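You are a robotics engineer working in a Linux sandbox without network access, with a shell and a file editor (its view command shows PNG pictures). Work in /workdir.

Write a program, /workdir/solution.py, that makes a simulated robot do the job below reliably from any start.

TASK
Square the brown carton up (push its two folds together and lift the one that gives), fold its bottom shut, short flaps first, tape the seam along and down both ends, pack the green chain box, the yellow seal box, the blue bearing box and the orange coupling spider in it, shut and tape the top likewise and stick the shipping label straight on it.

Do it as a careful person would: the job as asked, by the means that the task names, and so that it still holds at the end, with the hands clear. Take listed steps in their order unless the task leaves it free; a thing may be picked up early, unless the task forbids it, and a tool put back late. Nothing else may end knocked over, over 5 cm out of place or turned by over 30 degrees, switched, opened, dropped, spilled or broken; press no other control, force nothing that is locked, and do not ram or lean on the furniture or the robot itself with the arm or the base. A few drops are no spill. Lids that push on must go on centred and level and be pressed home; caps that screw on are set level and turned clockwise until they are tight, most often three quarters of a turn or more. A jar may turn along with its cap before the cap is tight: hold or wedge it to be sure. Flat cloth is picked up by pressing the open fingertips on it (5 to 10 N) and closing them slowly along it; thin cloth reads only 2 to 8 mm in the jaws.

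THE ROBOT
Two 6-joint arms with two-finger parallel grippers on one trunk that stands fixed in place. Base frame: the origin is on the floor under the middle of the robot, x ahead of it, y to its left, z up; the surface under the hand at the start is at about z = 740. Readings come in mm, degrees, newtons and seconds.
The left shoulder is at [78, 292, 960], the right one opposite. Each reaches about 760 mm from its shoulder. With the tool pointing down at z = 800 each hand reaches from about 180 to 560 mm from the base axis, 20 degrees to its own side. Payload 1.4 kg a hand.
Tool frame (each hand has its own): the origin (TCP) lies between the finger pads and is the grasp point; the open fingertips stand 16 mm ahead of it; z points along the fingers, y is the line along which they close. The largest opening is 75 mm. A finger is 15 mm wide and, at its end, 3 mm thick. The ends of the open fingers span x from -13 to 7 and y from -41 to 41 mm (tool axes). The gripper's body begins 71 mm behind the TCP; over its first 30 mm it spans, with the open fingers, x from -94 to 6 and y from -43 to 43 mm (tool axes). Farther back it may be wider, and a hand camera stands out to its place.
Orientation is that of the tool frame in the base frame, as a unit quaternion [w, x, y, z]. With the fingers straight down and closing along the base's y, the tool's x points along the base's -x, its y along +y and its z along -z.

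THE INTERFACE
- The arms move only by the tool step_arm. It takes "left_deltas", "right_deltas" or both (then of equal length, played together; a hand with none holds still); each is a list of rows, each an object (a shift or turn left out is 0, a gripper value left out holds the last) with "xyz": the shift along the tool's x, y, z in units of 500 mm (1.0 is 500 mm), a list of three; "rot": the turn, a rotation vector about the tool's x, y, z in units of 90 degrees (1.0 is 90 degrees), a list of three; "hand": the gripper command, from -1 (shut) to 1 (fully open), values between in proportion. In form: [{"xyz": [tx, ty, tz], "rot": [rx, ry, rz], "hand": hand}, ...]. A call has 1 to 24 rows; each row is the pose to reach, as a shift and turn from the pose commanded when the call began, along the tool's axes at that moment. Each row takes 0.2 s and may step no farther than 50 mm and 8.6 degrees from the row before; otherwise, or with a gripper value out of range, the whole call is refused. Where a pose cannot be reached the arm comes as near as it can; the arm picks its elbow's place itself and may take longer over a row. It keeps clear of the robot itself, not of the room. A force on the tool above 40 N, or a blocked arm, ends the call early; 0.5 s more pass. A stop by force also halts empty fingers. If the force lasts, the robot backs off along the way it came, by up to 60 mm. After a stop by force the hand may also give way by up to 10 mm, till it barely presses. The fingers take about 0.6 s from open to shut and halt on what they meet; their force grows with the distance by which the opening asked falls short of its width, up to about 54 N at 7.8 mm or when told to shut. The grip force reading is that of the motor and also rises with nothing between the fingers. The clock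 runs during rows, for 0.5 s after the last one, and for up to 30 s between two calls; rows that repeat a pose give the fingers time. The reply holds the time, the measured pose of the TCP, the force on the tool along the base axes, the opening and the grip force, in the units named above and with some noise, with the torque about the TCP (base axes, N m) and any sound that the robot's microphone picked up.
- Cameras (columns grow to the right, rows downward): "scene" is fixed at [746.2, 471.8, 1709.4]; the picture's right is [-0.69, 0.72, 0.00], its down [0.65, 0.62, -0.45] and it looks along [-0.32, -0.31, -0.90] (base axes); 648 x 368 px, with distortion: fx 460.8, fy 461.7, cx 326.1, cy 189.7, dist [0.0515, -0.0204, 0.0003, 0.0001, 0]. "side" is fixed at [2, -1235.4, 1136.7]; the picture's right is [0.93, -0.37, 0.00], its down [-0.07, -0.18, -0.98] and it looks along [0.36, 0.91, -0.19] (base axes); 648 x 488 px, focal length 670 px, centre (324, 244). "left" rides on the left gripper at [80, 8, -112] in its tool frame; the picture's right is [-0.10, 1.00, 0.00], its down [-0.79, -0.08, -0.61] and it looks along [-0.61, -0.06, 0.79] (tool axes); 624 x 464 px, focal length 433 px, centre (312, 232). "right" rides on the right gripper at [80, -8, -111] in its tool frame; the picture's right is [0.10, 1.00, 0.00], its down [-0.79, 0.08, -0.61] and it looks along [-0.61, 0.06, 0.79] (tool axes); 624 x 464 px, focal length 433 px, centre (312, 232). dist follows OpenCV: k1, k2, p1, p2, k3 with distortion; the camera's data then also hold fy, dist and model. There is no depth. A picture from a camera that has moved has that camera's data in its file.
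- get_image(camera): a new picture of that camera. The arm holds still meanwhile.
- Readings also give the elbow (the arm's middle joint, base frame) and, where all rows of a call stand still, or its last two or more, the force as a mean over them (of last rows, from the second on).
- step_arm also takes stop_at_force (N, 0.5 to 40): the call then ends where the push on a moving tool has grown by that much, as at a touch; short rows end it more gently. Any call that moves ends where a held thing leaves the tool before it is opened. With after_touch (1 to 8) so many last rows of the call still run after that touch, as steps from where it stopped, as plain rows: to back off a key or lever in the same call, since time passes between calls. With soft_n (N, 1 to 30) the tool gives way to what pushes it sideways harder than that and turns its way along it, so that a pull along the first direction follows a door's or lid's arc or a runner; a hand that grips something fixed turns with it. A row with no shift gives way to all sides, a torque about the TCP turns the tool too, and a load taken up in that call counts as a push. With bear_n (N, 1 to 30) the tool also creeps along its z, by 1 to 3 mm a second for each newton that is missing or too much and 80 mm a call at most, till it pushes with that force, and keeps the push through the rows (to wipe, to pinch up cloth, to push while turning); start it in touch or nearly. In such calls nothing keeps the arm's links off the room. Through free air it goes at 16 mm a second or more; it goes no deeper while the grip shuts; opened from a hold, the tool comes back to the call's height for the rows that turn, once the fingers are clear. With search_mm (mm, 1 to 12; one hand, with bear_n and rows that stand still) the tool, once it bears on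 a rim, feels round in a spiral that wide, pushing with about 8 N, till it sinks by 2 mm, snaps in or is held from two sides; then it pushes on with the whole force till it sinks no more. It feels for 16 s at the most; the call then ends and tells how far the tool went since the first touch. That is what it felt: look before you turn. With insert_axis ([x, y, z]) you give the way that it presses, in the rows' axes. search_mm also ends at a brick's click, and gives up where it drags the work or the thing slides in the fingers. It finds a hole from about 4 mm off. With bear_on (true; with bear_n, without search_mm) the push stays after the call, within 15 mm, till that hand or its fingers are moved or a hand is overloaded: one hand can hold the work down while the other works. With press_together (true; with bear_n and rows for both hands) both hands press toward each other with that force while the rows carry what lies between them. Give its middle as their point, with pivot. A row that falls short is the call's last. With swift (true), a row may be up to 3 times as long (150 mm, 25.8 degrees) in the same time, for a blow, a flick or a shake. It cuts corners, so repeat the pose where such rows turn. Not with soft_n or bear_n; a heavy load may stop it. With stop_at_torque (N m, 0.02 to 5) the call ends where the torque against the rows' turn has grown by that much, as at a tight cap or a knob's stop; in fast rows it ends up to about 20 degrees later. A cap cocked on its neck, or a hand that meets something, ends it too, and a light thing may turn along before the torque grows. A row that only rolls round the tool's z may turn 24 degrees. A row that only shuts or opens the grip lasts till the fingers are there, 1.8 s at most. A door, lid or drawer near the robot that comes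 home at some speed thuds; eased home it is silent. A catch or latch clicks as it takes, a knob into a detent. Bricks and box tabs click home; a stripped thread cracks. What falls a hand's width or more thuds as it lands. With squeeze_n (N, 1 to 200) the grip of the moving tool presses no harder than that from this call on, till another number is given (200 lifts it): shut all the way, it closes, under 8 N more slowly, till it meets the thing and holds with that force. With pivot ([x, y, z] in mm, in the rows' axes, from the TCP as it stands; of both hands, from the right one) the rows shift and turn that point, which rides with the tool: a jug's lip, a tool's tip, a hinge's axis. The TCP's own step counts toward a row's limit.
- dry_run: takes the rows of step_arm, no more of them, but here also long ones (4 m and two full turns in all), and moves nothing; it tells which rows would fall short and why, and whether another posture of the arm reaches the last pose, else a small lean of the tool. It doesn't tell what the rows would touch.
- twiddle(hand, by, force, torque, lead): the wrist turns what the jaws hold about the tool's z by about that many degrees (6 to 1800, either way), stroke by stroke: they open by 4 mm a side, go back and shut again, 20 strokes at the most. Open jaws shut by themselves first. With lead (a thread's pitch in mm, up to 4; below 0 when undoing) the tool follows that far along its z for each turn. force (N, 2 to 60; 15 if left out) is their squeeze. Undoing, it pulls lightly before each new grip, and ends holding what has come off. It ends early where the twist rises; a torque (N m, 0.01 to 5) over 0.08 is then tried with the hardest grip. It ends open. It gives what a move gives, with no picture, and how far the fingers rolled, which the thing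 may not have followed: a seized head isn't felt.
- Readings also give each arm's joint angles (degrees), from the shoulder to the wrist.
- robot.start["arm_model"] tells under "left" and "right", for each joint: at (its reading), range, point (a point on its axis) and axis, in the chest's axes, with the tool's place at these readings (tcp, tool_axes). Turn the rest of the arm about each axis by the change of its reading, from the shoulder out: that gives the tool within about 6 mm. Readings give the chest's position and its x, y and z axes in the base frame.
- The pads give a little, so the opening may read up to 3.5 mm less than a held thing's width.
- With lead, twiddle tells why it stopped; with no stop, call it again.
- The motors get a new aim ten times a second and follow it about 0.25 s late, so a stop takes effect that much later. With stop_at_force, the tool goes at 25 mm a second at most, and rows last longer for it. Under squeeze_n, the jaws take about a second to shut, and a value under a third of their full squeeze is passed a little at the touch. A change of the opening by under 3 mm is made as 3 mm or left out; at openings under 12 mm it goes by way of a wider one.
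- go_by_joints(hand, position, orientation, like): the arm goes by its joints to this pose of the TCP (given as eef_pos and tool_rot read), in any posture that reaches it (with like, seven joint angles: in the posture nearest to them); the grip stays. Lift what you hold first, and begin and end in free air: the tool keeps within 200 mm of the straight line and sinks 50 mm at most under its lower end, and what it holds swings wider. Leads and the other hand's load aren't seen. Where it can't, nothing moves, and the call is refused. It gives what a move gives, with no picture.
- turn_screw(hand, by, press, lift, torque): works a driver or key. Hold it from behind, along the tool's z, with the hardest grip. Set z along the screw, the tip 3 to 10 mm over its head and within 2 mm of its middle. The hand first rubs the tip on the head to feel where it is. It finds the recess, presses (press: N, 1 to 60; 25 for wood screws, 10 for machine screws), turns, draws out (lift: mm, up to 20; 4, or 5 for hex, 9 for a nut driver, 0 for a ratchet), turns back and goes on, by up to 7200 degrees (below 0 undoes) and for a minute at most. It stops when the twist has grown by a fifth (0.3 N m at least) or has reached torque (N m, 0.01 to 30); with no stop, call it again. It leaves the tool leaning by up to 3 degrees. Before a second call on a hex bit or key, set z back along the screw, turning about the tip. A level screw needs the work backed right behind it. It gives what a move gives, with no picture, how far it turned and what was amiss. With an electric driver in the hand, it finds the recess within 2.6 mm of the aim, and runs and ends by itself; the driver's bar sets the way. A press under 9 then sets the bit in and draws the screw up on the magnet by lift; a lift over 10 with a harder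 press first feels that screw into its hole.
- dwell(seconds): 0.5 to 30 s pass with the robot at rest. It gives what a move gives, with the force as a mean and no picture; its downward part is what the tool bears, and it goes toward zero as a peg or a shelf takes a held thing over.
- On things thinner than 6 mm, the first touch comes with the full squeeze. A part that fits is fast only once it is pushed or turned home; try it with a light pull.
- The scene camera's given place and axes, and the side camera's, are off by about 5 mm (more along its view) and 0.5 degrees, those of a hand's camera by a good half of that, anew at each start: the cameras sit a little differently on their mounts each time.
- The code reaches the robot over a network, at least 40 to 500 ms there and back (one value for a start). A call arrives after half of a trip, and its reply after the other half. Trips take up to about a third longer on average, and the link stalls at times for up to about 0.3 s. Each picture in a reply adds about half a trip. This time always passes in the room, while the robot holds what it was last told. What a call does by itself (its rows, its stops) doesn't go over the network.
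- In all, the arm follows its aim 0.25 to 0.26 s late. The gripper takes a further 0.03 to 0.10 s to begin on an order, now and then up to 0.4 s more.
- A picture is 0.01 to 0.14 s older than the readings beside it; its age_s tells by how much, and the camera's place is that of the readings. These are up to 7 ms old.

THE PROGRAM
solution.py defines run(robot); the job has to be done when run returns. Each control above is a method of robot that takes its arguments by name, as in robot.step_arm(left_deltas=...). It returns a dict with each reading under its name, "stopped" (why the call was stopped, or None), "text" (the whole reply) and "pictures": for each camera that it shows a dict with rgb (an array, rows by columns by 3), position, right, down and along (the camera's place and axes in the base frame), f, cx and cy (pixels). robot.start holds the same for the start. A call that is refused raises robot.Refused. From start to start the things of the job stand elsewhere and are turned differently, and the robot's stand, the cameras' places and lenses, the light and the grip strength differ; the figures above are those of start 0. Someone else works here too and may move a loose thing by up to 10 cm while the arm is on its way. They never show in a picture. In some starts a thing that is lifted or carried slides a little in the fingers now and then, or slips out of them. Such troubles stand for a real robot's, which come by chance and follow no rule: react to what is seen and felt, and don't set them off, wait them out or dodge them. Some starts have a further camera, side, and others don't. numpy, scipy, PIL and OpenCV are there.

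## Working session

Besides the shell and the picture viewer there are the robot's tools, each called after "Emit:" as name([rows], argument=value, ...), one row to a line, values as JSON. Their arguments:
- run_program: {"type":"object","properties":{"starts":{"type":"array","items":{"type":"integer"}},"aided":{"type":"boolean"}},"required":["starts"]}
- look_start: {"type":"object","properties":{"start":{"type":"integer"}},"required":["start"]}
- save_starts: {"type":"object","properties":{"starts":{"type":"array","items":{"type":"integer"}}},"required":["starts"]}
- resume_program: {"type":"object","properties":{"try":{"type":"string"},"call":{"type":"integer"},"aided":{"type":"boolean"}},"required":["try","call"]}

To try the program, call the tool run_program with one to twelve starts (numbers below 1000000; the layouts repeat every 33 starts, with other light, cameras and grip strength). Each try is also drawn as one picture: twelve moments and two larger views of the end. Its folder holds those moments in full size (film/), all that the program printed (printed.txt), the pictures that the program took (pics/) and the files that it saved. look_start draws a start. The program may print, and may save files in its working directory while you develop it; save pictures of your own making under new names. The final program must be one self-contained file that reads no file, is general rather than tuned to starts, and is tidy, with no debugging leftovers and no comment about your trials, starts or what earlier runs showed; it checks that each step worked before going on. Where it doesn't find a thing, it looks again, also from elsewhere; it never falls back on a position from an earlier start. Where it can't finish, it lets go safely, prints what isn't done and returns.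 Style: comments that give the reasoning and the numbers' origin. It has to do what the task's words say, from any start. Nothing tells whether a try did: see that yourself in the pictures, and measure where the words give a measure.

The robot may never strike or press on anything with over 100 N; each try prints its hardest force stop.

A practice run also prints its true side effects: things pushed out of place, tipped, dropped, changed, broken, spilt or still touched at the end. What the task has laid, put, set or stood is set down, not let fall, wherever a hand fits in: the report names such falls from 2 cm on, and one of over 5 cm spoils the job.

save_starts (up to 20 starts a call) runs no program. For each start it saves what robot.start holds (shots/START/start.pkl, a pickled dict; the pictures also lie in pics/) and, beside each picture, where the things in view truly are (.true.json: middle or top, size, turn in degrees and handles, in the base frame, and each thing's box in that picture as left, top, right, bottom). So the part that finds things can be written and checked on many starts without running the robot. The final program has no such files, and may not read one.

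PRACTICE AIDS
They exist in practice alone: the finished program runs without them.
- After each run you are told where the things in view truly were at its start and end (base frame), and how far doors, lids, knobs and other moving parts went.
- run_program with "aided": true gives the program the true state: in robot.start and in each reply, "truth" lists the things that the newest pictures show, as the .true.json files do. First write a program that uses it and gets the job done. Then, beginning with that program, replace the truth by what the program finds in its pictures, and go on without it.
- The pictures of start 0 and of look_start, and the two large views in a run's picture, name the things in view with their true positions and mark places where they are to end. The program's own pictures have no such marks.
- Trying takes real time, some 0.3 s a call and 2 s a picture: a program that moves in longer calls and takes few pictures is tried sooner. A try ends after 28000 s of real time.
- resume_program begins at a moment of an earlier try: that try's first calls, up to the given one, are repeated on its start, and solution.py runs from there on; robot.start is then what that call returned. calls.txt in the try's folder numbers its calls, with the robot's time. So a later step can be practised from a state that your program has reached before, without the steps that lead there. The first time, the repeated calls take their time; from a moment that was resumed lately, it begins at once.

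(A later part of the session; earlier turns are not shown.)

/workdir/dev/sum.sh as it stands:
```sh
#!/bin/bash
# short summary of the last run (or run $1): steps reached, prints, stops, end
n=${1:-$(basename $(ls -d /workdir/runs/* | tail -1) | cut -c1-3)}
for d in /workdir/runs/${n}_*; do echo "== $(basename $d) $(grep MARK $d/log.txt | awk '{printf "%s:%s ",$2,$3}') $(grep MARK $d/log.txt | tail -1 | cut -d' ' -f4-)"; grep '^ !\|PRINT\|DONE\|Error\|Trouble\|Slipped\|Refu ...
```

Emit:
run_program(starts=[35,37,40,42,44,46,47,48,49,50])

```text
start 35: the program ran to its end; ended at 1756 s after 750 calls; force stops 0; side effects: none; picture: runs/073_start35/film.png
truly, at the start (base frame, mm): brown carton middle [423.0, 76.0, 742.0], turned -88.0 degrees; green chain box middle [562.0, 421.0, 752.0], turned 30.0 degrees; brown carton inside top [379.0, 75.0, 818.0], turned -88.0 degrees; yellow seal box middle [439.0, 475.0, 755.0], turned 116.0 degrees; blue bearing box middle [494.0, 257.0, 750.0], turned -48.0 degrees; orange coupling spider middle [629.0, 299.0, 749.0], turned 4.0 degrees; shipping label middle [681.0, -441.0, 815.0], turned -84.0 degrees; brown carton back bottom flap middle [339.0, -76.0, 751.0], turned to 0.0 degrees (shut 90.0, open 0.0); brown carton right bottom flap middle [344.0, -106.0, 744.0], turned to -0.0 degrees (shut 90.0, open 0.0); brown carton front bottom flap middle [335.0, 73.0, 742.0], turned to 0.0 degrees (shut 90.0, open 0.0); brown carton left bottom flap middle [338.0, 104.0, 748.0], turned to 0.0 degrees (shut 90.0, open 0.0); brown carton back wall middle [428.0, -73.0, 751.0], turned to 178.0 degrees (shut 90.0, open 0.0); brown carton left wall middle [422.0, 106.0, 748.0], turned to 2.0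 degrees (shut 90.0, open 0.0); brown carton right wall middle [429.0, -104.0, 744.0], turned to 2.0 degrees (shut 90.0, open 0.0); brown carton left top flap middle [507.0, 109.0, 748.0], turned to 0.0 degrees (shut 90.0, open 0.0); brown carton back top flap middle [517.0, -71.0, 751.0], turned to 0.0 degrees (shut 90.0, open 0.0)
truly, at the end (base frame, mm): brown carton middle [386.0, 79.0, 792.0], turned 37.0 degrees; green chain box middle [446.0, -26.0, 758.0], turned -144.0 degrees; brown carton inside top [432.0, 18.0, 748.0], turned 37.0 degrees; yellow seal box middle [418.0, 31.0, 762.0], turned 34.0 degrees; blue bearing box middle [421.0, 33.0, 787.0], turned -145.0 degrees; orange coupling spider middle [424.0, 32.0, 806.0], turned -22.0 degrees; shipping label middle [457.0, -1.0, 845.0], turned -53.0 degrees
truly, parts that move: brown carton back bottom flap turns from 90 (shut) to 0 (open) degrees: 0 at the start, 0 to 90.3 on the way, 90 at the end; brown carton right bottom flap turns from 90 (shut) to 0 (open) degrees: -0 at the start, -0 to 155.6 on the way, 89.7 at the end; brown carton front bottom flap turns from 90 (shut) to 0 (open) degrees: 0 at the start, 0 to 90.3 on the way, 90 at the end; brown carton left bottom flap turns from 90 (shut) to 0 (open) degrees: 0 at the start, 0 to 158.7 on the way, 89.7 at the end; brown carton back wall turns from 90 (shut) to 0 (open) degrees: 178 at the start, 45 to 178 on the way, 92.1 at the end; brown carton left wall turns from 90 (shut) to 0 (open) degrees: 2 at the start, 2 to 135 on the way, 87.9 at the end; brown carton right wall turns from 90 (shut) to 0 (open) degrees: 2 at the start, 2 to 135 on the way, 87.9 at the end; brown carton left top flap turns from 90 (shut) to 0 (open) degrees: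 0 at the start, 0 to 152.9 on the way, 90 at the end

start 37: the program ran to its end; ended at 1753 s after 740 calls; force stops 0; side effects: none; picture: runs/073_start37/film.png
truly, at the start (base frame, mm): brown carton middle [515.0, 165.0, 742.0], turned -78.0 degrees; green chain box middle [401.0, 597.0, 752.0], turned 5.0 degrees; brown carton inside top [471.0, 155.0, 819.0], turned -78.0 degrees; yellow seal box middle [431.0, 436.0, 755.0], turned -77.0 degrees; blue bearing box middle [577.0, 428.0, 750.0], turned 53.0 degrees; orange coupling spider middle [348.0, 313.0, 749.0], turned 66.0 degrees; shipping label middle [489.0, -338.0, 815.0], turned -101.0 degrees; brown carton back bottom flap middle [459.0, 0.0, 751.0], turned to 0.0 degrees (shut 90.0, open 0.0); brown carton right bottom flap middle [470.0, -29.0, 744.0], turned to -0.0 degrees (shut 90.0, open 0.0); brown carton front bottom flap middle [428.0, 146.0, 742.0], turned to 0.0 degrees (shut 90.0, open 0.0); brown carton left bottom flap middle [426.0, 176.0, 748.0], turned to 0.0 degrees (shut 90.0, open 0.0); brown carton back wall middle [546.0, 18.0, 751.0], turned to 178.0 degrees (shut 90.0, open 0.0); brown carton left wall middle [509.0, 194.0, 748.0], turned to 2.0 degrees (shut 90.0, open 0.0); red tape gun middle [548.0, -151.0, 769.0], turned 9.0 degrees; brown carton back top flap middle [633.0, 37.0, 751.0], turned to 0.0 degrees (shut 90.0, open 0.0); brown carton left top flap middle [592.0, 212.0, 748.0], turned to 0.0 degrees (shut 90.0, open 0.0)
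truly, at the end (base frame, mm): brown carton middle [379.0, 84.0, 792.0], turned 37.0 degrees; green chain box middle [438.0, -24.0, 758.0], turned 35.0 degrees; brown carton inside top [425.0, 22.0, 748.0], turned 37.0 degrees; yellow seal box middle [410.0, 34.0, 762.0], turned -145.0 degrees; blue bearing box middle [410.0, 39.0, 787.0], turned 126.0 degrees; orange coupling spider middle [417.0, 36.0, 806.0], turned -21.0 degrees; shipping label middle [454.0, 4.0, 845.0], turned -53.0 degrees
truly, parts that move: brown carton back bottom flap turns from 90 (shut) to 0 (open) degrees: 0 at the start, 0 to 90.4 on the way, 90 at the end; brown carton right bottom flap turns from 90 (shut) to 0 (open) degrees: -0 at the start, -0 to 165.4 on the way, 89.7 at the end; brown carton front bottom flap turns from 90 (shut) to 0 (open) degrees: 0 at the start, -0.1 to 90.4 on the way, 90 at the end; brown carton left bottom flap turns from 90 (shut) to 0 (open) degrees: 0 at the start, 0 to 166.4 on the way, 89.7 at the end; brown carton back wall turns from 90 (shut) to 0 (open) degrees: 178 at the start, 45 to 178 on the way, 91.8 at the end; brown carton left wall turns from 90 (shut) to 0 (open) degrees: 2 at the start, 2 to 135 on the way, 88.2 at the end; brown carton back top flap turns from 90 (shut) to 0 (open) degrees: 0 at the start, -1.6 to 90.3 on the way, 90.3 at the end; brown carton left top flap turns from 90 (shut) to 0 (open) degrees: 0 at the start, 0 to 152.6 on the way, 90 at the end

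start 40: the program ran to its end; ended at 1734 s after 793 calls; force stops 0; side effects: none; picture: runs/073_start40/film.png
truly, at the start (base frame, mm): brown carton middle [504.0, 16.0, 742.0], turned -96.0 degrees; green chain box middle [588.0, 213.0, 752.0], turned 15.0 degrees; brown carton inside top [460.0, 21.0, 818.0], turned -96.0 degrees; yellow seal box middle [363.0, 392.0, 755.0], turned -20.0 degrees; blue bearing box middle [327.0, 248.0, 750.0], turned 87.0 degrees; orange coupling spider middle [448.0, 205.0, 749.0], turned 79.0 degrees; shipping label middle [489.0, -503.0, 815.0], turned -66.0 degrees; brown carton left bottom flap middle [423.0, 55.0, 748.0], turned to 0.0 degrees (shut 90.0, open 0.0); brown carton back bottom flap middle [399.0, -123.0, 751.0], turned to 0.0 degrees (shut 90.0, open 0.0); brown carton front bottom flap middle [416.0, 26.0, 742.0], turned to 0.0 degrees (shut 90.0, open 0.0); brown carton left wall middle [508.0, 46.0, 748.0], turned to 2.0 degrees (shut 90.0, open 0.0); brown carton back wall middle [488.0, -133.0, 751.0], turned to 178.0 degrees (shut 90.0, open 0.0); brown carton left top flap middle [592.0, 36.0, 748.0], turned to 0.0 degrees (shut 90.0, open 0.0); red tape gun middle [451.0, -306.0, 769.0], turned -2.0 degrees; brown carton front top flap middle [593.0, 6.0, 742.0], turned to 0.0 degrees (shut 90.0, open 0.0); brown carton back top flap middle [576.0, -143.0, 751.0], turned to 0.0 degrees (shut 90.0, open 0.0)
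truly, at the end (base frame, mm): brown carton middle [379.0, 74.0, 792.0], turned 35.0 degrees; green chain box middle [436.0, -30.0, 758.0], turned -142.0 degrees; brown carton inside top [423.0, 12.0, 748.0], turned 35.0 degrees; yellow seal box middle [411.0, 27.0, 762.0], turned 31.0 degrees; blue bearing box middle [416.0, 29.0, 787.0], turned -147.0 degrees; orange coupling spider middle [416.0, 26.0, 806.0], turned 98.0 degrees; shipping label middle [447.0, -8.0, 845.0], turned -56.0 degrees
truly, parts that move: brown carton left bottom flap turns from 90 (shut) to 0 (open) degrees: 0 at the start, 0 to 166.2 on the way, 89.7 at the end; brown carton back bottom flap turns from 90 (shut) to 0 (open) degrees: 0 at the start, 0 to 90.4 on the way, 90 at the end; brown carton front bottom flap turns from 90 (shut) to 0 (open) degrees: 0 at the start, -0.5 to 90.4 on the way, 90 at the end; brown carton left wall turns from 90 (shut) to 0 (open) degrees: 2 at the start, 2 to 135 on the way, 87.4 at the end; brown carton back wall turns from 90 (shut) to 0 (open) degrees: 178 at the start, 45 to 178 on the way, 92.6 at the end; brown carton left top flap turns from 90 (shut) to 0 (open) degrees: 0 at the start, 0 to 164.5 on the way, 90.8 at the end; brown carton front top flap turns from 90 (shut) to 0 (open) degrees: 0 at the start, -0.6 to 90.3 on the way, 90.1 at the end; brown carton back top flap turns from 90 (shut) to 0 (open) degrees: 0 at the start, -2.9 to 90.4 on the way, 90.4 at the end

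start 42: the program ran to its end; ended at 1702 s after 850 calls; force stops 0; side effects: none; picture: runs/073_start42/film.png
truly, at the start (base frame, mm): brown carton middle [520.0, 144.0, 742.0], turned -89.0 degrees; green chain box middle [570.0, 413.0, 752.0], turned 125.0 degrees; brown carton inside top [476.0, 144.0, 818.0], turned -89.0 degrees; yellow seal box middle [364.0, 466.0, 755.0], turned 41.0 degrees; blue bearing box middle [452.0, 335.0, 750.0], turned -14.0 degrees; orange coupling spider middle [568.0, 303.0, 749.0], turned -120.0 degrees; shipping label middle [521.0, -403.0, 815.0], turned -128.0 degrees; brown carton back bottom flap middle [433.0, -6.0, 751.0], turned to 0.0 degrees (shut 90.0, open 0.0); brown carton right bottom flap middle [437.0, -37.0, 744.0], turned to -0.0 degrees (shut 90.0, open 0.0); brown carton front bottom flap middle [432.0, 143.0, 742.0], turned to 0.0 degrees (shut 90.0, open 0.0); brown carton left bottom flap middle [435.0, 174.0, 748.0], turned to 0.0 degrees (shut 90.0, open 0.0); brown carton back wall middle [522.0, -6.0, 751.0], turned to 178.0 degrees (shut 90.0, open 0.0); brown carton right wall middle [522.0, -36.0, 744.0], turned to 2.0 degrees (shut 90.0, open 0.0); brown carton left wall middle [520.0, 174.0, 748.0], turned to 2.0 degrees (shut 90.0, open 0.0); brown carton back top flap middle [611.0, -5.0, 751.0], turned to 0.0 degrees (shut 90.0, open 0.0); red tape gun middle [544.0, -226.0, 769.0], turned -7.0 degrees
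truly, at the end (base frame, mm): brown carton middle [387.0, 79.0, 792.0], turned 37.0 degrees; green chain box middle [448.0, -23.0, 759.0], turned -146.0 degrees; brown carton inside top [434.0, 18.0, 748.0], turned 37.0 degrees; yellow seal box middle [421.0, 31.0, 762.0], turned 34.0 degrees; blue bearing box middle [423.0, 32.0, 787.0], turned -53.0 degrees; orange coupling spider middle [424.0, 33.0, 806.0], turned 157.0 degrees; shipping label middle [452.0, -7.0, 845.0], turned -51.0 degrees
truly, parts that move: brown carton back bottom flap turns from 90 (shut) to 0 (open) degrees: 0 at the start, 0 to 90.3 on the way, 90 at the end; brown carton right bottom flap turns from 90 (shut) to 0 (open) degrees: -0 at the start, -0 to 164.4 on the way, 89.7 at the end; brown carton front bottom flap turns from 90 (shut) to 0 (open) degrees: 0 at the start, 0 to 90.4 on the way, 90 at the end; brown carton left bottom flap turns from 90 (shut) to 0 (open) degrees: 0 at the start, 0 to 166.3 on the way, 89.7 at the end; brown carton back wall turns from 90 (shut) to 0 (open) degrees: 178 at the start, 45 to 178 on the way, 92.4 at the end; brown carton right wall turns from 90 (shut) to 0 (open) degrees: 2 at the start, 2 to 135 on the way, 87.6 at the end; brown carton left wall turns from 90 (shut) to 0 (open) degrees: 2 at the start, 2 to 135 on the way, 87.6 at the end; brown carton back top flap turns from 90 (shut) to 0 (open) degrees: 0 at the start, -5 to 90.3 on the way, 90.3 at the end

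start 44: the program ran to its end; ended at 1681 s after 792 calls; force stops 0; side effects: none; picture: runs/073_start44/film.png
truly, at the start (base frame, mm): brown carton middle [515.0, 70.0, 742.0], turned -90.0 degrees; green chain box middle [595.0, 366.0, 752.0], turned 170.0 degrees; brown carton inside top [470.0, 70.0, 818.0], turned -90.0 degrees; yellow seal box middle [476.0, 414.0, 755.0], turned 142.0 degrees; blue bearing box middle [394.0, 282.0, 750.0], turned -149.0 degrees; orange coupling spider middle [506.0, 245.0, 749.0], turned -13.0 degrees; shipping label middle [595.0, -420.0, 815.0], turned -90.0 degrees; brown carton back bottom flap middle [426.0, -80.0, 751.0], turned to 0.0 degrees (shut 90.0, open 0.0); brown carton right bottom flap middle [430.0, -110.0, 744.0], turned to -0.0 degrees (shut 90.0, open 0.0); brown carton front bottom flap middle [426.0, 70.0, 742.0], turned to 0.0 degrees (shut 90.0, open 0.0); brown carton left bottom flap middle [430.0, 100.0, 748.0], turned to 0.0 degrees (shut 90.0, open 0.0); brown carton back wall middle [515.0, -80.0, 751.0], turned to 178.0 degrees (shut 90.0, open 0.0); brown carton right wall middle [515.0, -110.0, 744.0], turned to 2.0 degrees (shut 90.0, open 0.0); brown carton left wall middle [515.0, 100.0, 748.0], turned to 2.0 degrees (shut 90.0, open 0.0); brown carton back top flap middle [604.0, -80.0, 751.0], turned to 0.0 degrees (shut 90.0, open 0.0); brown carton front top flap middle [604.0, 70.0, 742.0], turned to 0.0 degrees (shut 90.0, open 0.0)
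truly, at the end (base frame, mm): brown carton middle [404.0, 73.0, 792.0], turned 38.0 degrees; green chain box middle [465.0, -33.0, 758.0], turned 36.0 degrees; brown carton inside top [451.0, 13.0, 748.0], turned 38.0 degrees; yellow seal box middle [437.0, 25.0, 762.0], turned -146.0 degrees; blue bearing box middle [440.0, 29.0, 787.0], turned -144.0 degrees; orange coupling spider middle [443.0, 29.0, 806.0], turned 35.0 degrees; shipping label middle [476.0, -8.0, 845.0], turned -52.0 degrees
truly, parts that move: brown carton back bottom flap turns from 90 (shut) to 0 (open) degrees: 0 at the start, 0 to 90.3 on the way, 90 at the end; brown carton right bottom flap turns from 90 (shut) to 0 (open) degrees: -0 at the start, -0 to 164.5 on the way, 89.7 at the end; brown carton front bottom flap turns from 90 (shut) to 0 (open) degrees: 0 at the start, -0.3 to 90.4 on the way, 90 at the end; brown carton left bottom flap turns from 90 (shut) to 0 (open) degrees: 0 at the start, 0 to 165.8 on the way, 89.7 at the end; brown carton back wall turns from 90 (shut) to 0 (open) degrees: 178 at the start, 45 to 178 on the way, 92.1 at the end; brown carton right wall turns from 90 (shut) to 0 (open) degrees: 2 at the start, 2 to 135 on the way, 87.9 at the end; brown carton left wall turns from 90 (shut) to 0 (open) degrees: 2 at the start, 2 to 135 on the way, 87.9 at the end; brown carton back top flap turns from 90 (shut) to 0 (open) degrees: 0 at the start, -0.8 to 90.3 on the way, 90.3 at the end

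start 46: the program ran to its end; ended at 1980 s after 944 calls; force stops 0; side effects: none; picture: runs/073_start46/film.png
truly, at the start (base frame, mm): brown carton middle [416.0, 69.0, 742.0], turned -92.0 degrees; green chain box middle [592.0, 328.0, 752.0], turned -128.0 degrees; brown carton inside top [371.0, 71.0, 818.0], turned -92.0 degrees; yellow seal box middle [401.0, 318.0, 755.0], turned 1.0 degrees; blue bearing box middle [615.0, 222.0, 750.0], turned -111.0 degrees; orange coupling spider middle [576.0, -34.0, 749.0], turned 118.0 degrees; shipping label middle [432.0, -443.0, 815.0], turned -122.0 degrees; label feeder middle [454.0, -456.0, 777.0], turned -122.0 degrees; brown carton left bottom flap middle [332.0, 103.0, 748.0], turned to 0.0 degrees (shut 90.0, open 0.0); brown carton left wall middle [417.0, 100.0, 748.0], turned to 2.0 degrees (shut 90.0, open 0.0); brown carton front bottom flap middle [327.0, 73.0, 742.0], turned to 0.0 degrees (shut 90.0, open 0.0); red tape gun middle [454.0, -265.0, 769.0], turned 9.0 degrees; brown carton left top flap middle [502.0, 97.0, 748.0], turned to 0.0 degrees (shut 90.0, open 0.0); brown carton front top flap middle [505.0, 66.0, 742.0], turned to 0.0 degrees (shut 90.0, open 0.0); brown carton right bottom flap middle [325.0, -107.0, 744.0], turned to -0.0 degrees (shut 90.0, open 0.0); brown carton back bottom flap middle [322.0, -77.0, 751.0], turned to 0.0 degrees (shut 90.0, open 0.0)
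truly, at the end (base frame, mm): brown carton middle [382.0, 78.0, 792.0], turned 38.0 degrees; green chain box middle [444.0, -23.0, 758.0], turned 41.0 degrees; brown carton inside top [430.0, 18.0, 748.0], turned 38.0 degrees; yellow seal box middle [412.0, 32.0, 762.0], turned 33.0 degrees; blue bearing box middle [413.0, 34.0, 787.0], turned -53.0 degrees; orange coupling spider middle [417.0, 32.0, 806.0], turned -142.0 degrees; shipping label middle [457.0, 4.0, 845.0], turned -51.0 degrees
truly, parts that move: brown carton left bottom flap turns from 90 (shut) to 0 (open) degrees: 0 at the start, 0 to 165.4 on the way, 89.7 at the end; brown carton left wall turns from 90 (shut) to 0 (open) degrees: 2 at the start, 2 to 135 on the way, 87.4 at the end; brown carton front bottom flap turns from 90 (shut) to 0 (open) degrees: 0 at the start, 0 to 90.4 on the way, 90 at the end; brown carton left top flap turns from 90 (shut) to 0 (open) degrees: 0 at the start, 0 to 164.3 on the way, 93.9 at the end; brown carton front top flap turns from 90 (shut) to 0 (open) degrees: 0 at the start, -0.6 to 90.4 on the way, 90.3 at the end; brown carton right bottom flap turns from 90 (shut) to 0 (open) degrees: -0 at the start, -0 to 164.8 on the way, 89.7 at the end; brown carton back bottom flap turns from 90 (shut) to 0 (open) degrees: 0 at the start, 0 to 90.4 on the way, 90 at the end; brown carton back wall turns from 90 (shut) to 0 (open) degrees: 178 at the start, 45 to 178 on the way, 92.6 at the end
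Trying again: the tape gun slipped out of the fingers.

start 47: the program ran to its end; ended at 1833 s after 845 calls; force stops 0; side effects: none; picture: runs/073_start47/film.png
truly, at the start (base frame, mm): brown carton middle [383.0, 74.0, 742.0], turned -96.0 degrees; green chain box middle [461.0, 294.0, 752.0], turned 130.0 degrees; brown carton inside top [339.0, 79.0, 818.0], turned -96.0 degrees; yellow seal box middle [358.0, 343.0, 755.0], turned 77.0 degrees; blue bearing box middle [296.0, 240.0, 750.0], turned -126.0 degrees; orange coupling spider middle [626.0, 272.0, 749.0], turned 144.0 degrees; shipping label middle [546.0, -427.0, 815.0], turned -88.0 degrees; brown carton back bottom flap middle [278.0, -65.0, 751.0], turned to 0.0 degrees (shut 90.0, open 0.0); brown carton right bottom flap middle [278.0, -95.0, 744.0], turned to -0.0 degrees (shut 90.0, open 0.0); brown carton back wall middle [366.0, -75.0, 751.0], turned to 178.0 degrees (shut 90.0, open 0.0); brown carton right wall middle [363.0, -105.0, 744.0], turned to 2.0 degrees (shut 90.0, open 0.0); brown carton front bottom flap middle [295.0, 84.0, 742.0], turned to 0.0 degrees (shut 90.0, open 0.0); brown carton left bottom flap middle [302.0, 114.0, 748.0], turned to 0.0 degrees (shut 90.0, open 0.0); brown carton left wall middle [386.0, 104.0, 748.0], turned to 2.0 degrees (shut 90.0, open 0.0); brown carton back top flap middle [454.0, -85.0, 751.0], turned to 0.0 degrees (shut 90.0, open 0.0); brown carton right top flap middle [447.0, -114.0, 744.0], turned to -0.0 degrees (shut 90.0, open 0.0)
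truly, at the end (base frame, mm): brown carton middle [381.0, 81.0, 792.0], turned 38.0 degrees; green chain box middle [441.0, -26.0, 758.0], turned 36.0 degrees; brown carton inside top [428.0, 20.0, 748.0], turned 38.0 degrees; yellow seal box middle [413.0, 31.0, 762.0], turned 34.0 degrees; blue bearing box middle [418.0, 35.0, 787.0], turned 126.0 degrees; orange coupling spider middle [416.0, 32.0, 806.0], turned -83.0 degrees; shipping label middle [457.0, 0.0, 845.0], turned -52.0 degrees
truly, parts that move: brown carton back bottom flap turns from 90 (shut) to 0 (open) degrees: 0 at the start, 0 to 90.3 on the way, 90 at the end; brown carton right bottom flap turns from 90 (shut) to 0 (open) degrees: -0 at the start, -0 to 160.2 on the way, 89.7 at the end; brown carton back wall turns from 90 (shut) to 0 (open) degrees: 178 at the start, 45 to 178 on the way, 91.1 at the end; brown carton right wall turns from 90 (shut) to 0 (open) degrees: 2 at the start, 2 to 135 on the way, 88.9 at the end; brown carton front bottom flap turns from 90 (shut) to 0 (open) degrees: 0 at the start, -0.2 to 90.3 on the way, 90 at the end; brown carton left bottom flap turns from 90 (shut) to 0 (open) degrees: 0 at the start, 0 to 159.6 on the way, 89.7 at the end; brown carton left wall turns from 90 (shut) to 0 (open) degrees: 2 at the start, 2 to 135 on the way, 88.9 at the end; brown carton back top flap turns from 90 (shut) to 0 (open) degrees: 0 at the start, -6.1 to 90.3 on the way, 90.3 at the end

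start 48: the program ran to its end; ended at 1604 s after 770 calls; force stops 0; side effects: none; picture: runs/073_start48/film.png
truly, at the start (base frame, mm): brown carton middle [465.0, 120.0, 742.0], turned -90.0 degrees; green chain box middle [552.0, 482.0, 752.0], turned -63.0 degrees; brown carton inside top [420.0, 120.0, 818.0], turned -90.0 degrees; yellow seal box middle [413.0, 514.0, 755.0], turned 1.0 degrees; blue bearing box middle [391.0, 333.0, 750.0], turned -109.0 degrees; orange coupling spider middle [615.0, 246.0, 749.0], turned 126.0 degrees; shipping label middle [545.0, -370.0, 815.0], turned -90.0 degrees; brown carton back bottom flap middle [376.0, -30.0, 751.0], turned to 0.0 degrees (shut 90.0, open 0.0); brown carton right bottom flap middle [380.0, -60.0, 744.0], turned to -0.0 degrees (shut 90.0, open 0.0); brown carton left bottom flap middle [380.0, 150.0, 748.0], turned to 0.0 degrees (shut 90.0, open 0.0); brown carton front bottom flap middle [376.0, 120.0, 742.0], turned to 0.0 degrees (shut 90.0, open 0.0); brown carton back wall middle [465.0, -30.0, 751.0], turned to 178.0 degrees (shut 90.0, open 0.0); brown carton right wall middle [465.0, -60.0, 744.0], turned to 2.0 degrees (shut 90.0, open 0.0); brown carton left wall middle [465.0, 150.0, 748.0], turned to 2.0 degrees (shut 90.0, open 0.0); brown carton back top flap middle [554.0, -30.0, 751.0], turned to 0.0 degrees (shut 90.0, open 0.0); brown carton left top flap middle [550.0, 150.0, 748.0], turned to 0.0 degrees (shut 90.0, open 0.0)
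truly, at the end (base frame, mm): brown carton middle [383.0, 78.0, 792.0], turned 36.0 degrees; green chain box middle [439.0, -29.0, 759.0], turned -144.0 degrees; brown carton inside top [428.0, 16.0, 748.0], turned 36.0 degrees; yellow seal box middle [414.0, 26.0, 762.0], turned 33.0 degrees; blue bearing box middle [419.0, 29.0, 787.0], turned 124.0 degrees; orange coupling spider middle [418.0, 27.0, 806.0], turned -24.0 degrees; shipping label middle [545.0, -370.0, 815.0], turned -90.0 degrees; red tape gun middle [344.0, -314.0, 769.0], turned -70.0 degrees; label feeder middle [571.0, -370.0, 777.0], turned -90.0 degrees; brown carton back wall middle [475.0, -45.0, 792.0], turned to 91.2 degrees (shut 90.0, open 0.0); brown carton left wall middle [343.0, -47.0, 792.0], turned to 88.8 degrees (shut 90.0, open 0.0); brown carton left top flap middle [373.0, -24.0, 839.0], turned to 89.9 degrees (shut 90.0, open 0.0); brown carton back top flap middle [453.0, -14.0, 843.0], turned to 90.2 degrees (shut 90.0, open 0.0); brown carton left bottom flap middle [373.0, -24.0, 745.0], turned to 89.7 degrees (shut 90.0, open 0.0); brown carton back bottom flap middle [453.0, -14.0, 742.0], turned to 90.0 degrees (shut 90.0, open 0.0); brown carton front top flap middle [405.0, 47.0, 843.0], turned to 90.0 degrees (shut 90.0, open 0.0)
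truly, parts that move: brown carton back bottom flap turns from 90 (shut) to 0 (open) degrees: 0 at the start, 0 to 90.3 on the way, 90 at the end; brown carton right bottom flap turns from 90 (shut) to 0 (open) degrees: -0 at the start, -0 to 158.6 on the way, 89.7 at the end; brown carton left bottom flap turns from 90 (shut) to 0 (open) degrees: 0 at the start, 0 to 156.7 on the way, 89.7 at the end; brown carton front bottom flap turns from 90 (shut) to 0 (open) degrees: 0 at the start, -0.3 to 90.3 on the way, 90 at the end; brown carton back wall turns from 90 (shut) to 0 (open) degrees: 178 at the start, 45 to 178 on the way, 91.2 at the end; brown carton right wall turns from 90 (shut) to 0 (open) degrees: 2 at the start, 2 to 135 on the way, 88.8 at the end; brown carton left wall turns from 90 (shut) to 0 (open) degrees: 2 at the start, 2 to 135 on the way, 88.8 at the end; brown carton back top flap turns from 90 (shut) to 0 (open) degrees: 0 at the start, -2.7 to 90.3 on the way, 90.2 at the end
Trying again: no label is seen on the feeder.
Trying again: no label is seen on the feeder.

start 49: the program ran to its end; ended at 1731 s after 807 calls; force stops 0; side effects: none; picture: runs/073_start49/film.png
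truly, at the start (base frame, mm): brown carton middle [491.0, 78.0, 742.0], turned -90.0 degrees; green chain box middle [561.0, 374.0, 752.0], turned -67.0 degrees; brown carton inside top [446.0, 78.0, 818.0], turned -90.0 degrees; yellow seal box middle [404.0, 454.0, 755.0], turned -96.0 degrees; blue bearing box middle [417.0, 240.0, 750.0], turned 106.0 degrees; orange coupling spider middle [520.0, 256.0, 749.0], turned 25.0 degrees; shipping label middle [434.0, -434.0, 815.0], turned -90.0 degrees; brown carton back bottom flap middle [403.0, -72.0, 751.0], turned to 0.0 degrees (shut 90.0, open 0.0); brown carton front bottom flap middle [402.0, 78.0, 742.0], turned to 0.0 degrees (shut 90.0, open 0.0); brown carton left bottom flap middle [406.0, 108.0, 748.0], turned to 0.0 degrees (shut 90.0, open 0.0); brown carton back wall middle [492.0, -72.0, 751.0], turned to 178.0 degrees (shut 90.0, open 0.0); red tape gun middle [462.0, -245.0, 769.0], turned -4.0 degrees; brown carton left wall middle [491.0, 108.0, 748.0], turned to 2.0 degrees (shut 90.0, open 0.0); brown carton back top flap middle [581.0, -71.0, 751.0], turned to 0.0 degrees (shut 90.0, open 0.0); brown carton front top flap middle [580.0, 79.0, 742.0], turned to 0.0 degrees (shut 90.0, open 0.0); brown carton left top flap middle [576.0, 109.0, 748.0], turned to 0.0 degrees (shut 90.0, open 0.0)
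truly, at the end (base frame, mm): brown carton middle [381.0, 78.0, 792.0], turned 37.0 degrees; green chain box middle [442.0, -25.0, 759.0], turned -146.0 degrees; brown carton inside top [427.0, 17.0, 748.0], turned 37.0 degrees; yellow seal box middle [414.0, 32.0, 762.0], turned 34.0 degrees; blue bearing box middle [418.0, 35.0, 787.0], turned -54.0 degrees; orange coupling spider middle [419.0, 33.0, 806.0], turned -83.0 degrees; shipping label middle [448.0, -2.0, 845.0], turned -52.0 degrees
truly, parts that move: brown carton back bottom flap turns from 90 (shut) to 0 (open) degrees: 0 at the start, -1.5 to 90.3 on the way, 90 at the end; brown carton front bottom flap turns from 90 (shut) to 0 (open) degrees: 0 at the start, -1.5 to 90.3 on the way, 90 at the end; brown carton left bottom flap turns from 90 (shut) to 0 (open) degrees: 0 at the start, 0 to 160 on the way, 89.7 at the end; brown carton back wall turns from 90 (shut) to 0 (open) degrees: 178 at the start, 45 to 178 on the way, 92.6 at the end; brown carton left wall turns from 90 (shut) to 0 (open) degrees: 2 at the start, 2 to 135 on the way, 87.4 at the end; brown carton back top flap turns from 90 (shut) to 0 (open) degrees: 0 at the start, -1 to 90.4 on the way, 90.3 at the end; brown carton front top flap turns from 90 (shut) to 0 (open) degrees: 0 at the start, -0.4 to 90.3 on the way, 90.2 at the end; brown carton left top flap turns from 90 (shut) to 0 (open) degrees: 0 at the start, 0 to 155.6 on the way, 90 at the end

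start 50: the program ran to its end; ended at 1777 s after 866 calls; force stops 0; side effects: none; picture: runs/073_start50/film.png
truly, at the start (base frame, mm): brown carton middle [461.0, 97.0, 742.0], turned -66.0 degrees; green chain box middle [470.0, 394.0, 752.0], turned 174.0 degrees; brown carton inside top [421.0, 79.0, 818.0], turned -66.0 degrees; yellow seal box middle [598.0, 308.0, 755.0], turned -13.0 degrees; blue bearing box middle [627.0, 459.0, 750.0], turned -10.0 degrees; orange coupling spider middle [653.0, 94.0, 749.0], turned -169.0 degrees; shipping label middle [478.0, -413.0, 815.0], turned -58.0 degrees; brown carton back bottom flap middle [442.0, -76.0, 751.0], turned to 0.0 degrees (shut 90.0, open 0.0); brown carton front bottom flap middle [380.0, 61.0, 742.0], turned to 0.0 degrees (shut 90.0, open 0.0); brown carton left bottom flap middle [371.0, 90.0, 748.0], turned to 0.0 degrees (shut 90.0, open 0.0); brown carton right bottom flap middle [458.0, -102.0, 744.0], turned to -0.0 degrees (shut 90.0, open 0.0); brown carton back wall middle [523.0, -39.0, 751.0], turned to 178.0 degrees (shut 90.0, open 0.0); brown carton left wall middle [449.0, 125.0, 748.0], turned to 2.0 degrees (shut 90.0, open 0.0); red tape gun middle [506.0, -234.0, 769.0], turned -2.0 degrees; brown carton back top flap middle [604.0, -2.0, 751.0], turned to 0.0 degrees (shut 90.0, open 0.0); brown carton left top flap middle [526.0, 160.0, 748.0], turned to 0.0 degrees (shut 90.0, open 0.0)
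truly, at the end (base frame, mm): brown carton middle [402.0, 83.0, 792.0], turned 35.0 degrees; green chain box middle [456.0, -23.0, 758.0], turned 32.0 degrees; brown carton inside top [446.0, 20.0, 748.0], turned 35.0 degrees; yellow seal box middle [430.0, 34.0, 762.0], turned -149.0 degrees; blue bearing box middle [435.0, 38.0, 787.0], turned -147.0 degrees; orange coupling spider middle [438.0, 37.0, 806.0], turned 95.0 degrees; shipping label middle [475.0, 2.0, 845.0], turned -56.0 degrees
truly, parts that move: brown carton back bottom flap turns from 90 (shut) to 0 (open) degrees: 0 at the start, 0 to 90.4 on the way, 90 at the end; brown carton front bottom flap turns from 90 (shut) to 0 (open) degrees: 0 at the start, -0.1 to 90.4 on the way, 90 at the end; brown carton left bottom flap turns from 90 (shut) to 0 (open) degrees: 0 at the start, 0 to 161.1 on the way, 89.7 at the end; brown carton right bottom flap turns from 90 (shut) to 0 (open) degrees: -0 at the start, -0 to 165 on the way, 89.7 at the end; brown carton back wall turns from 90 (shut) to 0 (open) degrees: 178 at the start, 45 to 178 on the way, 92.6 at the end; brown carton left wall turns from 90 (shut) to 0 (open) degrees: 2 at the start, 2 to 135 on the way, 87.4 at the end; brown carton back top flap turns from 90 (shut) to 0 (open) degrees: 0 at the start, -2.1 to 90.4 on the way, 90.3 at the end; brown carton left top flap turns from 90 (shut) to 0 (open) degrees: 0 at the start, 0 to 152.9 on the way, 90.3 at the end
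Trying again: the tape gun slipped out of the fingers.
```

```bash
cd /workdir && dev/sum.sh 073 | sed 's/k[0-9]*:[0-9]* //g'
```

```text
== 073_start35  t=1747 real=3584
DONE [] 0 
== 073_start37  t=1744 real=3651
 ! 388 pack/push_aside/move  
 ! 608 tape_seam/park_gun/put/grip  
DONE [] 0 
== 073_start40  t=1724 real=3534
DONE [] 0 
== 073_start42  t=1694 real=3501
DONE [] 0 
== 073_start44  t=1673 real=3466
DONE [] 0 
== 073_start46  t=1972 real=4227
 ! 448 pack/push_aside/move  
PRINT Trying again: the tape gun slipped out of the fingers.
 ! 638 withdraw/shift  
   bare_stretches 749 ['near end']
DONE [] 0 
== 073_start47  t=1824 real=3875
   bare_stretches 362 ['near end']
DONE [] 0 
== 073_start48 crash:770  t=1604 real=3188
PRINT Trying again: no label is seen on the feeder.
PRINT Trying again: no label is seen on the feeder.
    raise Trouble('no label is seen on the feeder')
<run_path>.Trouble: no label is seen on the feeder
== 073_start49  t=1722 real=3491
DONE ['the orange coupling spider in the carton'] 0 
== 073_start50  t=1770 real=3645
PRINT Trying again: the tape gun slipped out of the fingers.
DONE [] 0 
```

```bash
cd /workdir && cat src/n_label.py; tail -30 runs/073_start48/log.txt | cut -c1-200
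```

```text
# ----------------------------------------------------------------- labelling

PINCH = 14.0    # how much of the label's free end, which overhangs the feeder by 22 mm, is taken


def label_place(carton):
    """Where the label's middle goes, on a long flap as the card shows it, and the heading along which it is laid."""
    ahead = carton.lengthwise(30)
    return carton.middle + Z * (HINGE[LONG] + BOARD) + heading(ahead - 90) * 30, ahead


class Pinched:
    """The label in the right fingers. They point along it and `dip` degrees down, close on its faces, and have the
    camera on one `side`. `slip` holds how far it sits too far ahead and to the left, its turn, and its droop."""

    def __init__(self, arm, side, dip):
        self.arm, self.level = arm, tool(-90 * side, 0, (90 - dip) * side)
        self.slip = vec(0, 0, 0, dip + 11)

    @property
    def axes(self):
        """Its axes in the tool's."""
        return self.level.T @ turn(Y * self.slip[3]) @ turn(Z * self.slip[2])

    def points(self, count=3):
        """A grid over it, in the tool's axes."""
        middle = vec(LABEL_LENGTH / 2 - PINCH + self.slip[0], self.slip[1], 0)
        return FINGERTIP + patch(middle, (LABEL_LENGTH / 2, LABEL_WIDTH / 2), 0, count) @ self.axes.T

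    def blocks(self):
        p, R = self.arm.pose
        return [(p + R @ self.points().mean(0), R @ self.axes, (LABEL_LENGTH / 2, LABEL_WIDTH / 2, 0.2))]

    def peeling(self, feeder):
        """The way to the label's free end, and up with it at 55 degrees."""
        free = LABEL_LENGTH - PINCH
        path = ((-40, 25, 75), (-24, 0, 34), (0, 0, 34), (free * (1 - cos(55)), free * sin(55), 0), (60, free + 45, 0))
        return [at_tip(feeder.point(PINCH - LABEL_LENGTH / 2 + x, 0, LABEL_HEIGHT + z), feeder.axes @ self.level, opening)
                for x, z, opening in path]

    def laying(self, carton):
        """The way that sets the label's far end on the carton, swings the rest down round it, and draws the opened
        fingers back. They stop 12 degrees short of flat, as lower down they would kink the label."""
        (middle, ahead), free = label_place(carton), LABEL_LENGTH - PINCH + self.slip[0]
        R = turn(Z * ahead) @ turn(Y * self.slip[3]) @ self.axes.T
        # Bowed as it is, the label ends up 9 mm short of where a straight one would.
        far = middle + turn(Z * ahead) @ vec(LABEL_LENGTH / 2 + 9, -self.slip[1], 0)
        path = [(self.slip[3], 0, 35, 0)] + [(angle, 0, 0, 0) for angle in np.linspace(self.slip[3], 12, 5)]
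        path += [(12, 12, 0, 12), (12, 30, 4, 12), (12, 50, 20, 12)]
        return [at_tip(far - heading(ahead) * (free * cos(angle) + back) + Z * (free * sin(angle) + up), R, opening)
                for angle, back, up, opening in path]

    def measure(self, rig):
        """Look with the other hand how it hangs."""
        p, R = self.arm.pose
        planned, shots = self.slip.copy(), []
        for lowest in (55, 30):
            shots.append(look(rig, rig.other(self.arm), p + self.points(7) @ R.T, (260, 360), lowest,
                              facing=R @ self.axes[:, 2], unlike=shots))
            for k, span in ((1, 16), (0, 14), (2, 24), (1, 8)):
                sweep(shots[-1:], self, self.slip, k, self.slip[k] + np.arange(-span, span + 1, 2.0))
            if fit(shots[-1:], self, [(self.slip, vec(6, 6, 6, 4)), (shots[-1].wobble, WOBBLE)], (10, 6, 4, 3), 4.0) > 0.5:
                return
            self.slip[:] = planned


def dabbing(rig, carton, middle, ahead, places):
    """The left hand's way to press the label on, place by place. A wipe would drag the light carton along."""
    def ways(R):
        tips = [middle + turn(Z * ahead) @ vec(u, v, 0) for u, v in places]
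        dabs = [at_tip(tip + Z * up, R, 0, -Z * force) for tip in tips for up, force in ((13, 0), (0, 7), (0, 7), (13, 0))]
        return {rig.left: [at_tip(tips[0] + Z * 45, R, 0), *dabs, at_tip(tips[-1] + Z * 45, R, 0)],
                rig.right: [Aim(*rig.right.pose, 12)]}

    return best_ways(rig, carton, [ways(tool(180, -pitch, roll)) for roll in (20, 35) for pitch in (25, 35, 15, 0)])[rig.left]


def turn_for_label(rig, carton):
    """Turn the carton's length to about 40 degrees: so both hands reach the label's ends and miss each other."""
    for _ in range(4):
        was = carton.lengthwise(40)
        if abs(40 - was) < 8:
            return
        slide(rig, carton, vec(*rig.bench.spot[:2], carton.pose[2] + np.clip(40 - was, -30, 30)), was + 90)
    raise Trouble('the shut carton does not turn')


def peel(rig, carton, feeder):
    """Take the label off the feeder. A last look from just in front of it takes the arm's errors out."""
    arm = rig.right
    rig.go(rig.left, REST)
    for _ in range(3):
        find(rig, arm, feeder)
        before = feeder.pose.copy()
        held = max((Pinched(arm, side, dip) for dip in (38, 46) for side in (1, -1)), key=lambda held: min(
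            9, *rig.room({arm: held.peeling(feeder)[1:]}, [feeder]), *rig.room({arm: held.laying(carton)}, [carton])))
        rig.go(arm, held.peeling(feeder)[0])
        shot = snap(rig, arm)
        sight(rig, feeder, shot)
        if norm(feeder.pose - before) < 25 and has_its_colour(feeder, shot):
            break
    else:
        raise Trouble('no label is seen on the feeder')
    way = held.peeling(feeder)
    for aim, step in ((way[1], 8), (way[2], 6)):
        rig.move({arm: aim}, step)
        rig.settle({arm: aim}, 1.5, 2)
    rig.grip(arm, 0, squeeze_n=20)
    rig.move({arm: way[3:]}, 6)
    arm.grasp, arm.load = held, np.column_stack([held.points(), np.full(9, 12)])


def lay(rig, carton, held):
    """Lay the label down. The left hand holds its far end while the right one lets go."""
    left, right = rig.arms
    rig.go(right, held.laying(carton)[0])
    rig.settle({right: held.laying(carton)[0]})
    held.measure(rig)
    way = held.laying(carton)
    rig.move({right: way[0]}, 10)
    rig.settle({right: way[0]})
    rig.move({right: way[1:6]}, 6, hold=1)
    rig.release(right)
    try:
        dabs = dabbing(rig, carton, *label_place(carton), [(40, 0)])
        rig.go(left, dabs[0])
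        rig.move({left: dabs[1]}, 12)
        rig.settle({left: dabs[1]}, 2.0, 2)
        rig.move({left: dabs[2]}, 6, hold=2)
    finally:
        rig.grip(right, 12, squeeze_n=200)
        rig.move({right: way[6:]}, 5, hold=1)
    rig.go(right, REST)
    rig.move({left: dabs[4:]}, 10)


def press_on(rig, carton, middle, ahead, places):
    dabs = dabbing(rig, carton, middle, ahead, places)
    rig.go(rig.left, dabs[0])
    rig.move({rig.left: dabs[1]}, 12)
    rig.settle({rig.left: dabs[1]}, 2.0, 2)
    rig.move({rig.left: dabs[2:]}, 7)


def stuck_label(rig, carton):
    """The label as it is seen on the carton, or None."""
    (middle, ahead), label = label_place(carton), Thing('label')
    plan = Plan(middle[:2] - 180, middle[:2] + 180, 3.0)
    for _ in range(3):
        label.pose[:] = *middle[:2], ahead
        shot = look(rig, rig.left, patch(middle, (90, 60), ahead), (240, 340), 55)
        fit([shot], carton, [(shot.wobble, 3 * WOBBLE)], (10, 6, 4))
        if label.locate([shot], plan, norm(plan.xy - middle[:2]) < 60):
            return label
    return None


def stick_label(rig, carton):
    arm = rig.right
    if not (isinstance(arm.grasp, Pinched) and (len(arm.load) or stuck_label(rig, carton))):
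        peel(rig, carton, rig.feeder)
    if len(arm.load):
        lay(rig, carton, arm.grasp)
    middle, ahead = label_place(carton)
    press_on(rig, carton, middle, ahead, [(u, 0) for u in (42, 53, *range(31, -58, -11))])
    label = stuck_label(rig, carton)
    if label is None:
        raise Trouble('the label is not seen on the carton')
    press_on(rig, carton, vec(*label.pose[:2], middle[2]), label.pose[2],
             [(u * side, 24 * side) for side in (1, -1) for u in range(-50, 51, 20)])
    skew = abs(wrap(label.pose[2] - ahead, 180))
    if skew > 8:
        rig.doubts.append(f'the label is {skew:.0f} degrees askew')
   sight 721 label  True 0.57 [  568.5  -386.  -1259.6] 
   sight 723 label  True 0.55 [  546.3  -368.5 -1439.7] 
   sight 725 label  True 0.54 [  569.2  -387.9 -1619.8] 
   sight 727 label  True 0.48 [  548.9  -368.3 -1800.1] 
   sight 729 label  True 0.56 [  568.4  -388.  -1979.8] 
PRINT Trying again: no label is seen on the feeder.
   watch 756 0.70 [429.4  18.5 216.4] op[89.3] [90 90 90 90 90 90 90 90] | 
   sight 759 label  True 0.44 [  547.1  -370.9 -2160. ] 
   sight 761 label  True 0.55 [  567.8  -388.1 -2339.9] 
   sight 763 label  True 0.51 [  547.2  -369.8 -2519.8] 
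   sight 765 label  True 0.55 [  567.6  -388.1 -2700. ] 
   sight 767 label  True 0.48 [  546.1  -369.8 -2880. ] 
   sight 769 label  True 0.53 [  568.9  -388.9 -3060. ] 
Traceback (most recent call last):
  File "solution.py", line 2591, in run
    main(rig)
    ~~~~^^^^^
  File "solution.py", line 2645, in main
    P('##',rig.k,JOB[rig.k][0]); attempt(rig,JOB[rig.k][1]); rig.k+=1; mark(rig,f'k{rig.k}')
                                 ~~~~~~~^^^^^^^^^^^^^^^^^^^
  File "solution.py", line 2512, in attempt
    return step(rig, rig.carton)
  File "solution.py", line 2420, in stick_label
    peel(rig, carton, rig.feeder)
    ~~~~^^^^^^^^^^^^^^^^^^^^^^^^^
  File "solution.py", line 2362, in peel
    raise Trouble('no label is seen on the feeder')
<run_path>.Trouble: no label is seen on the feeder

MARK crash 770 t=1604 real=3188
```

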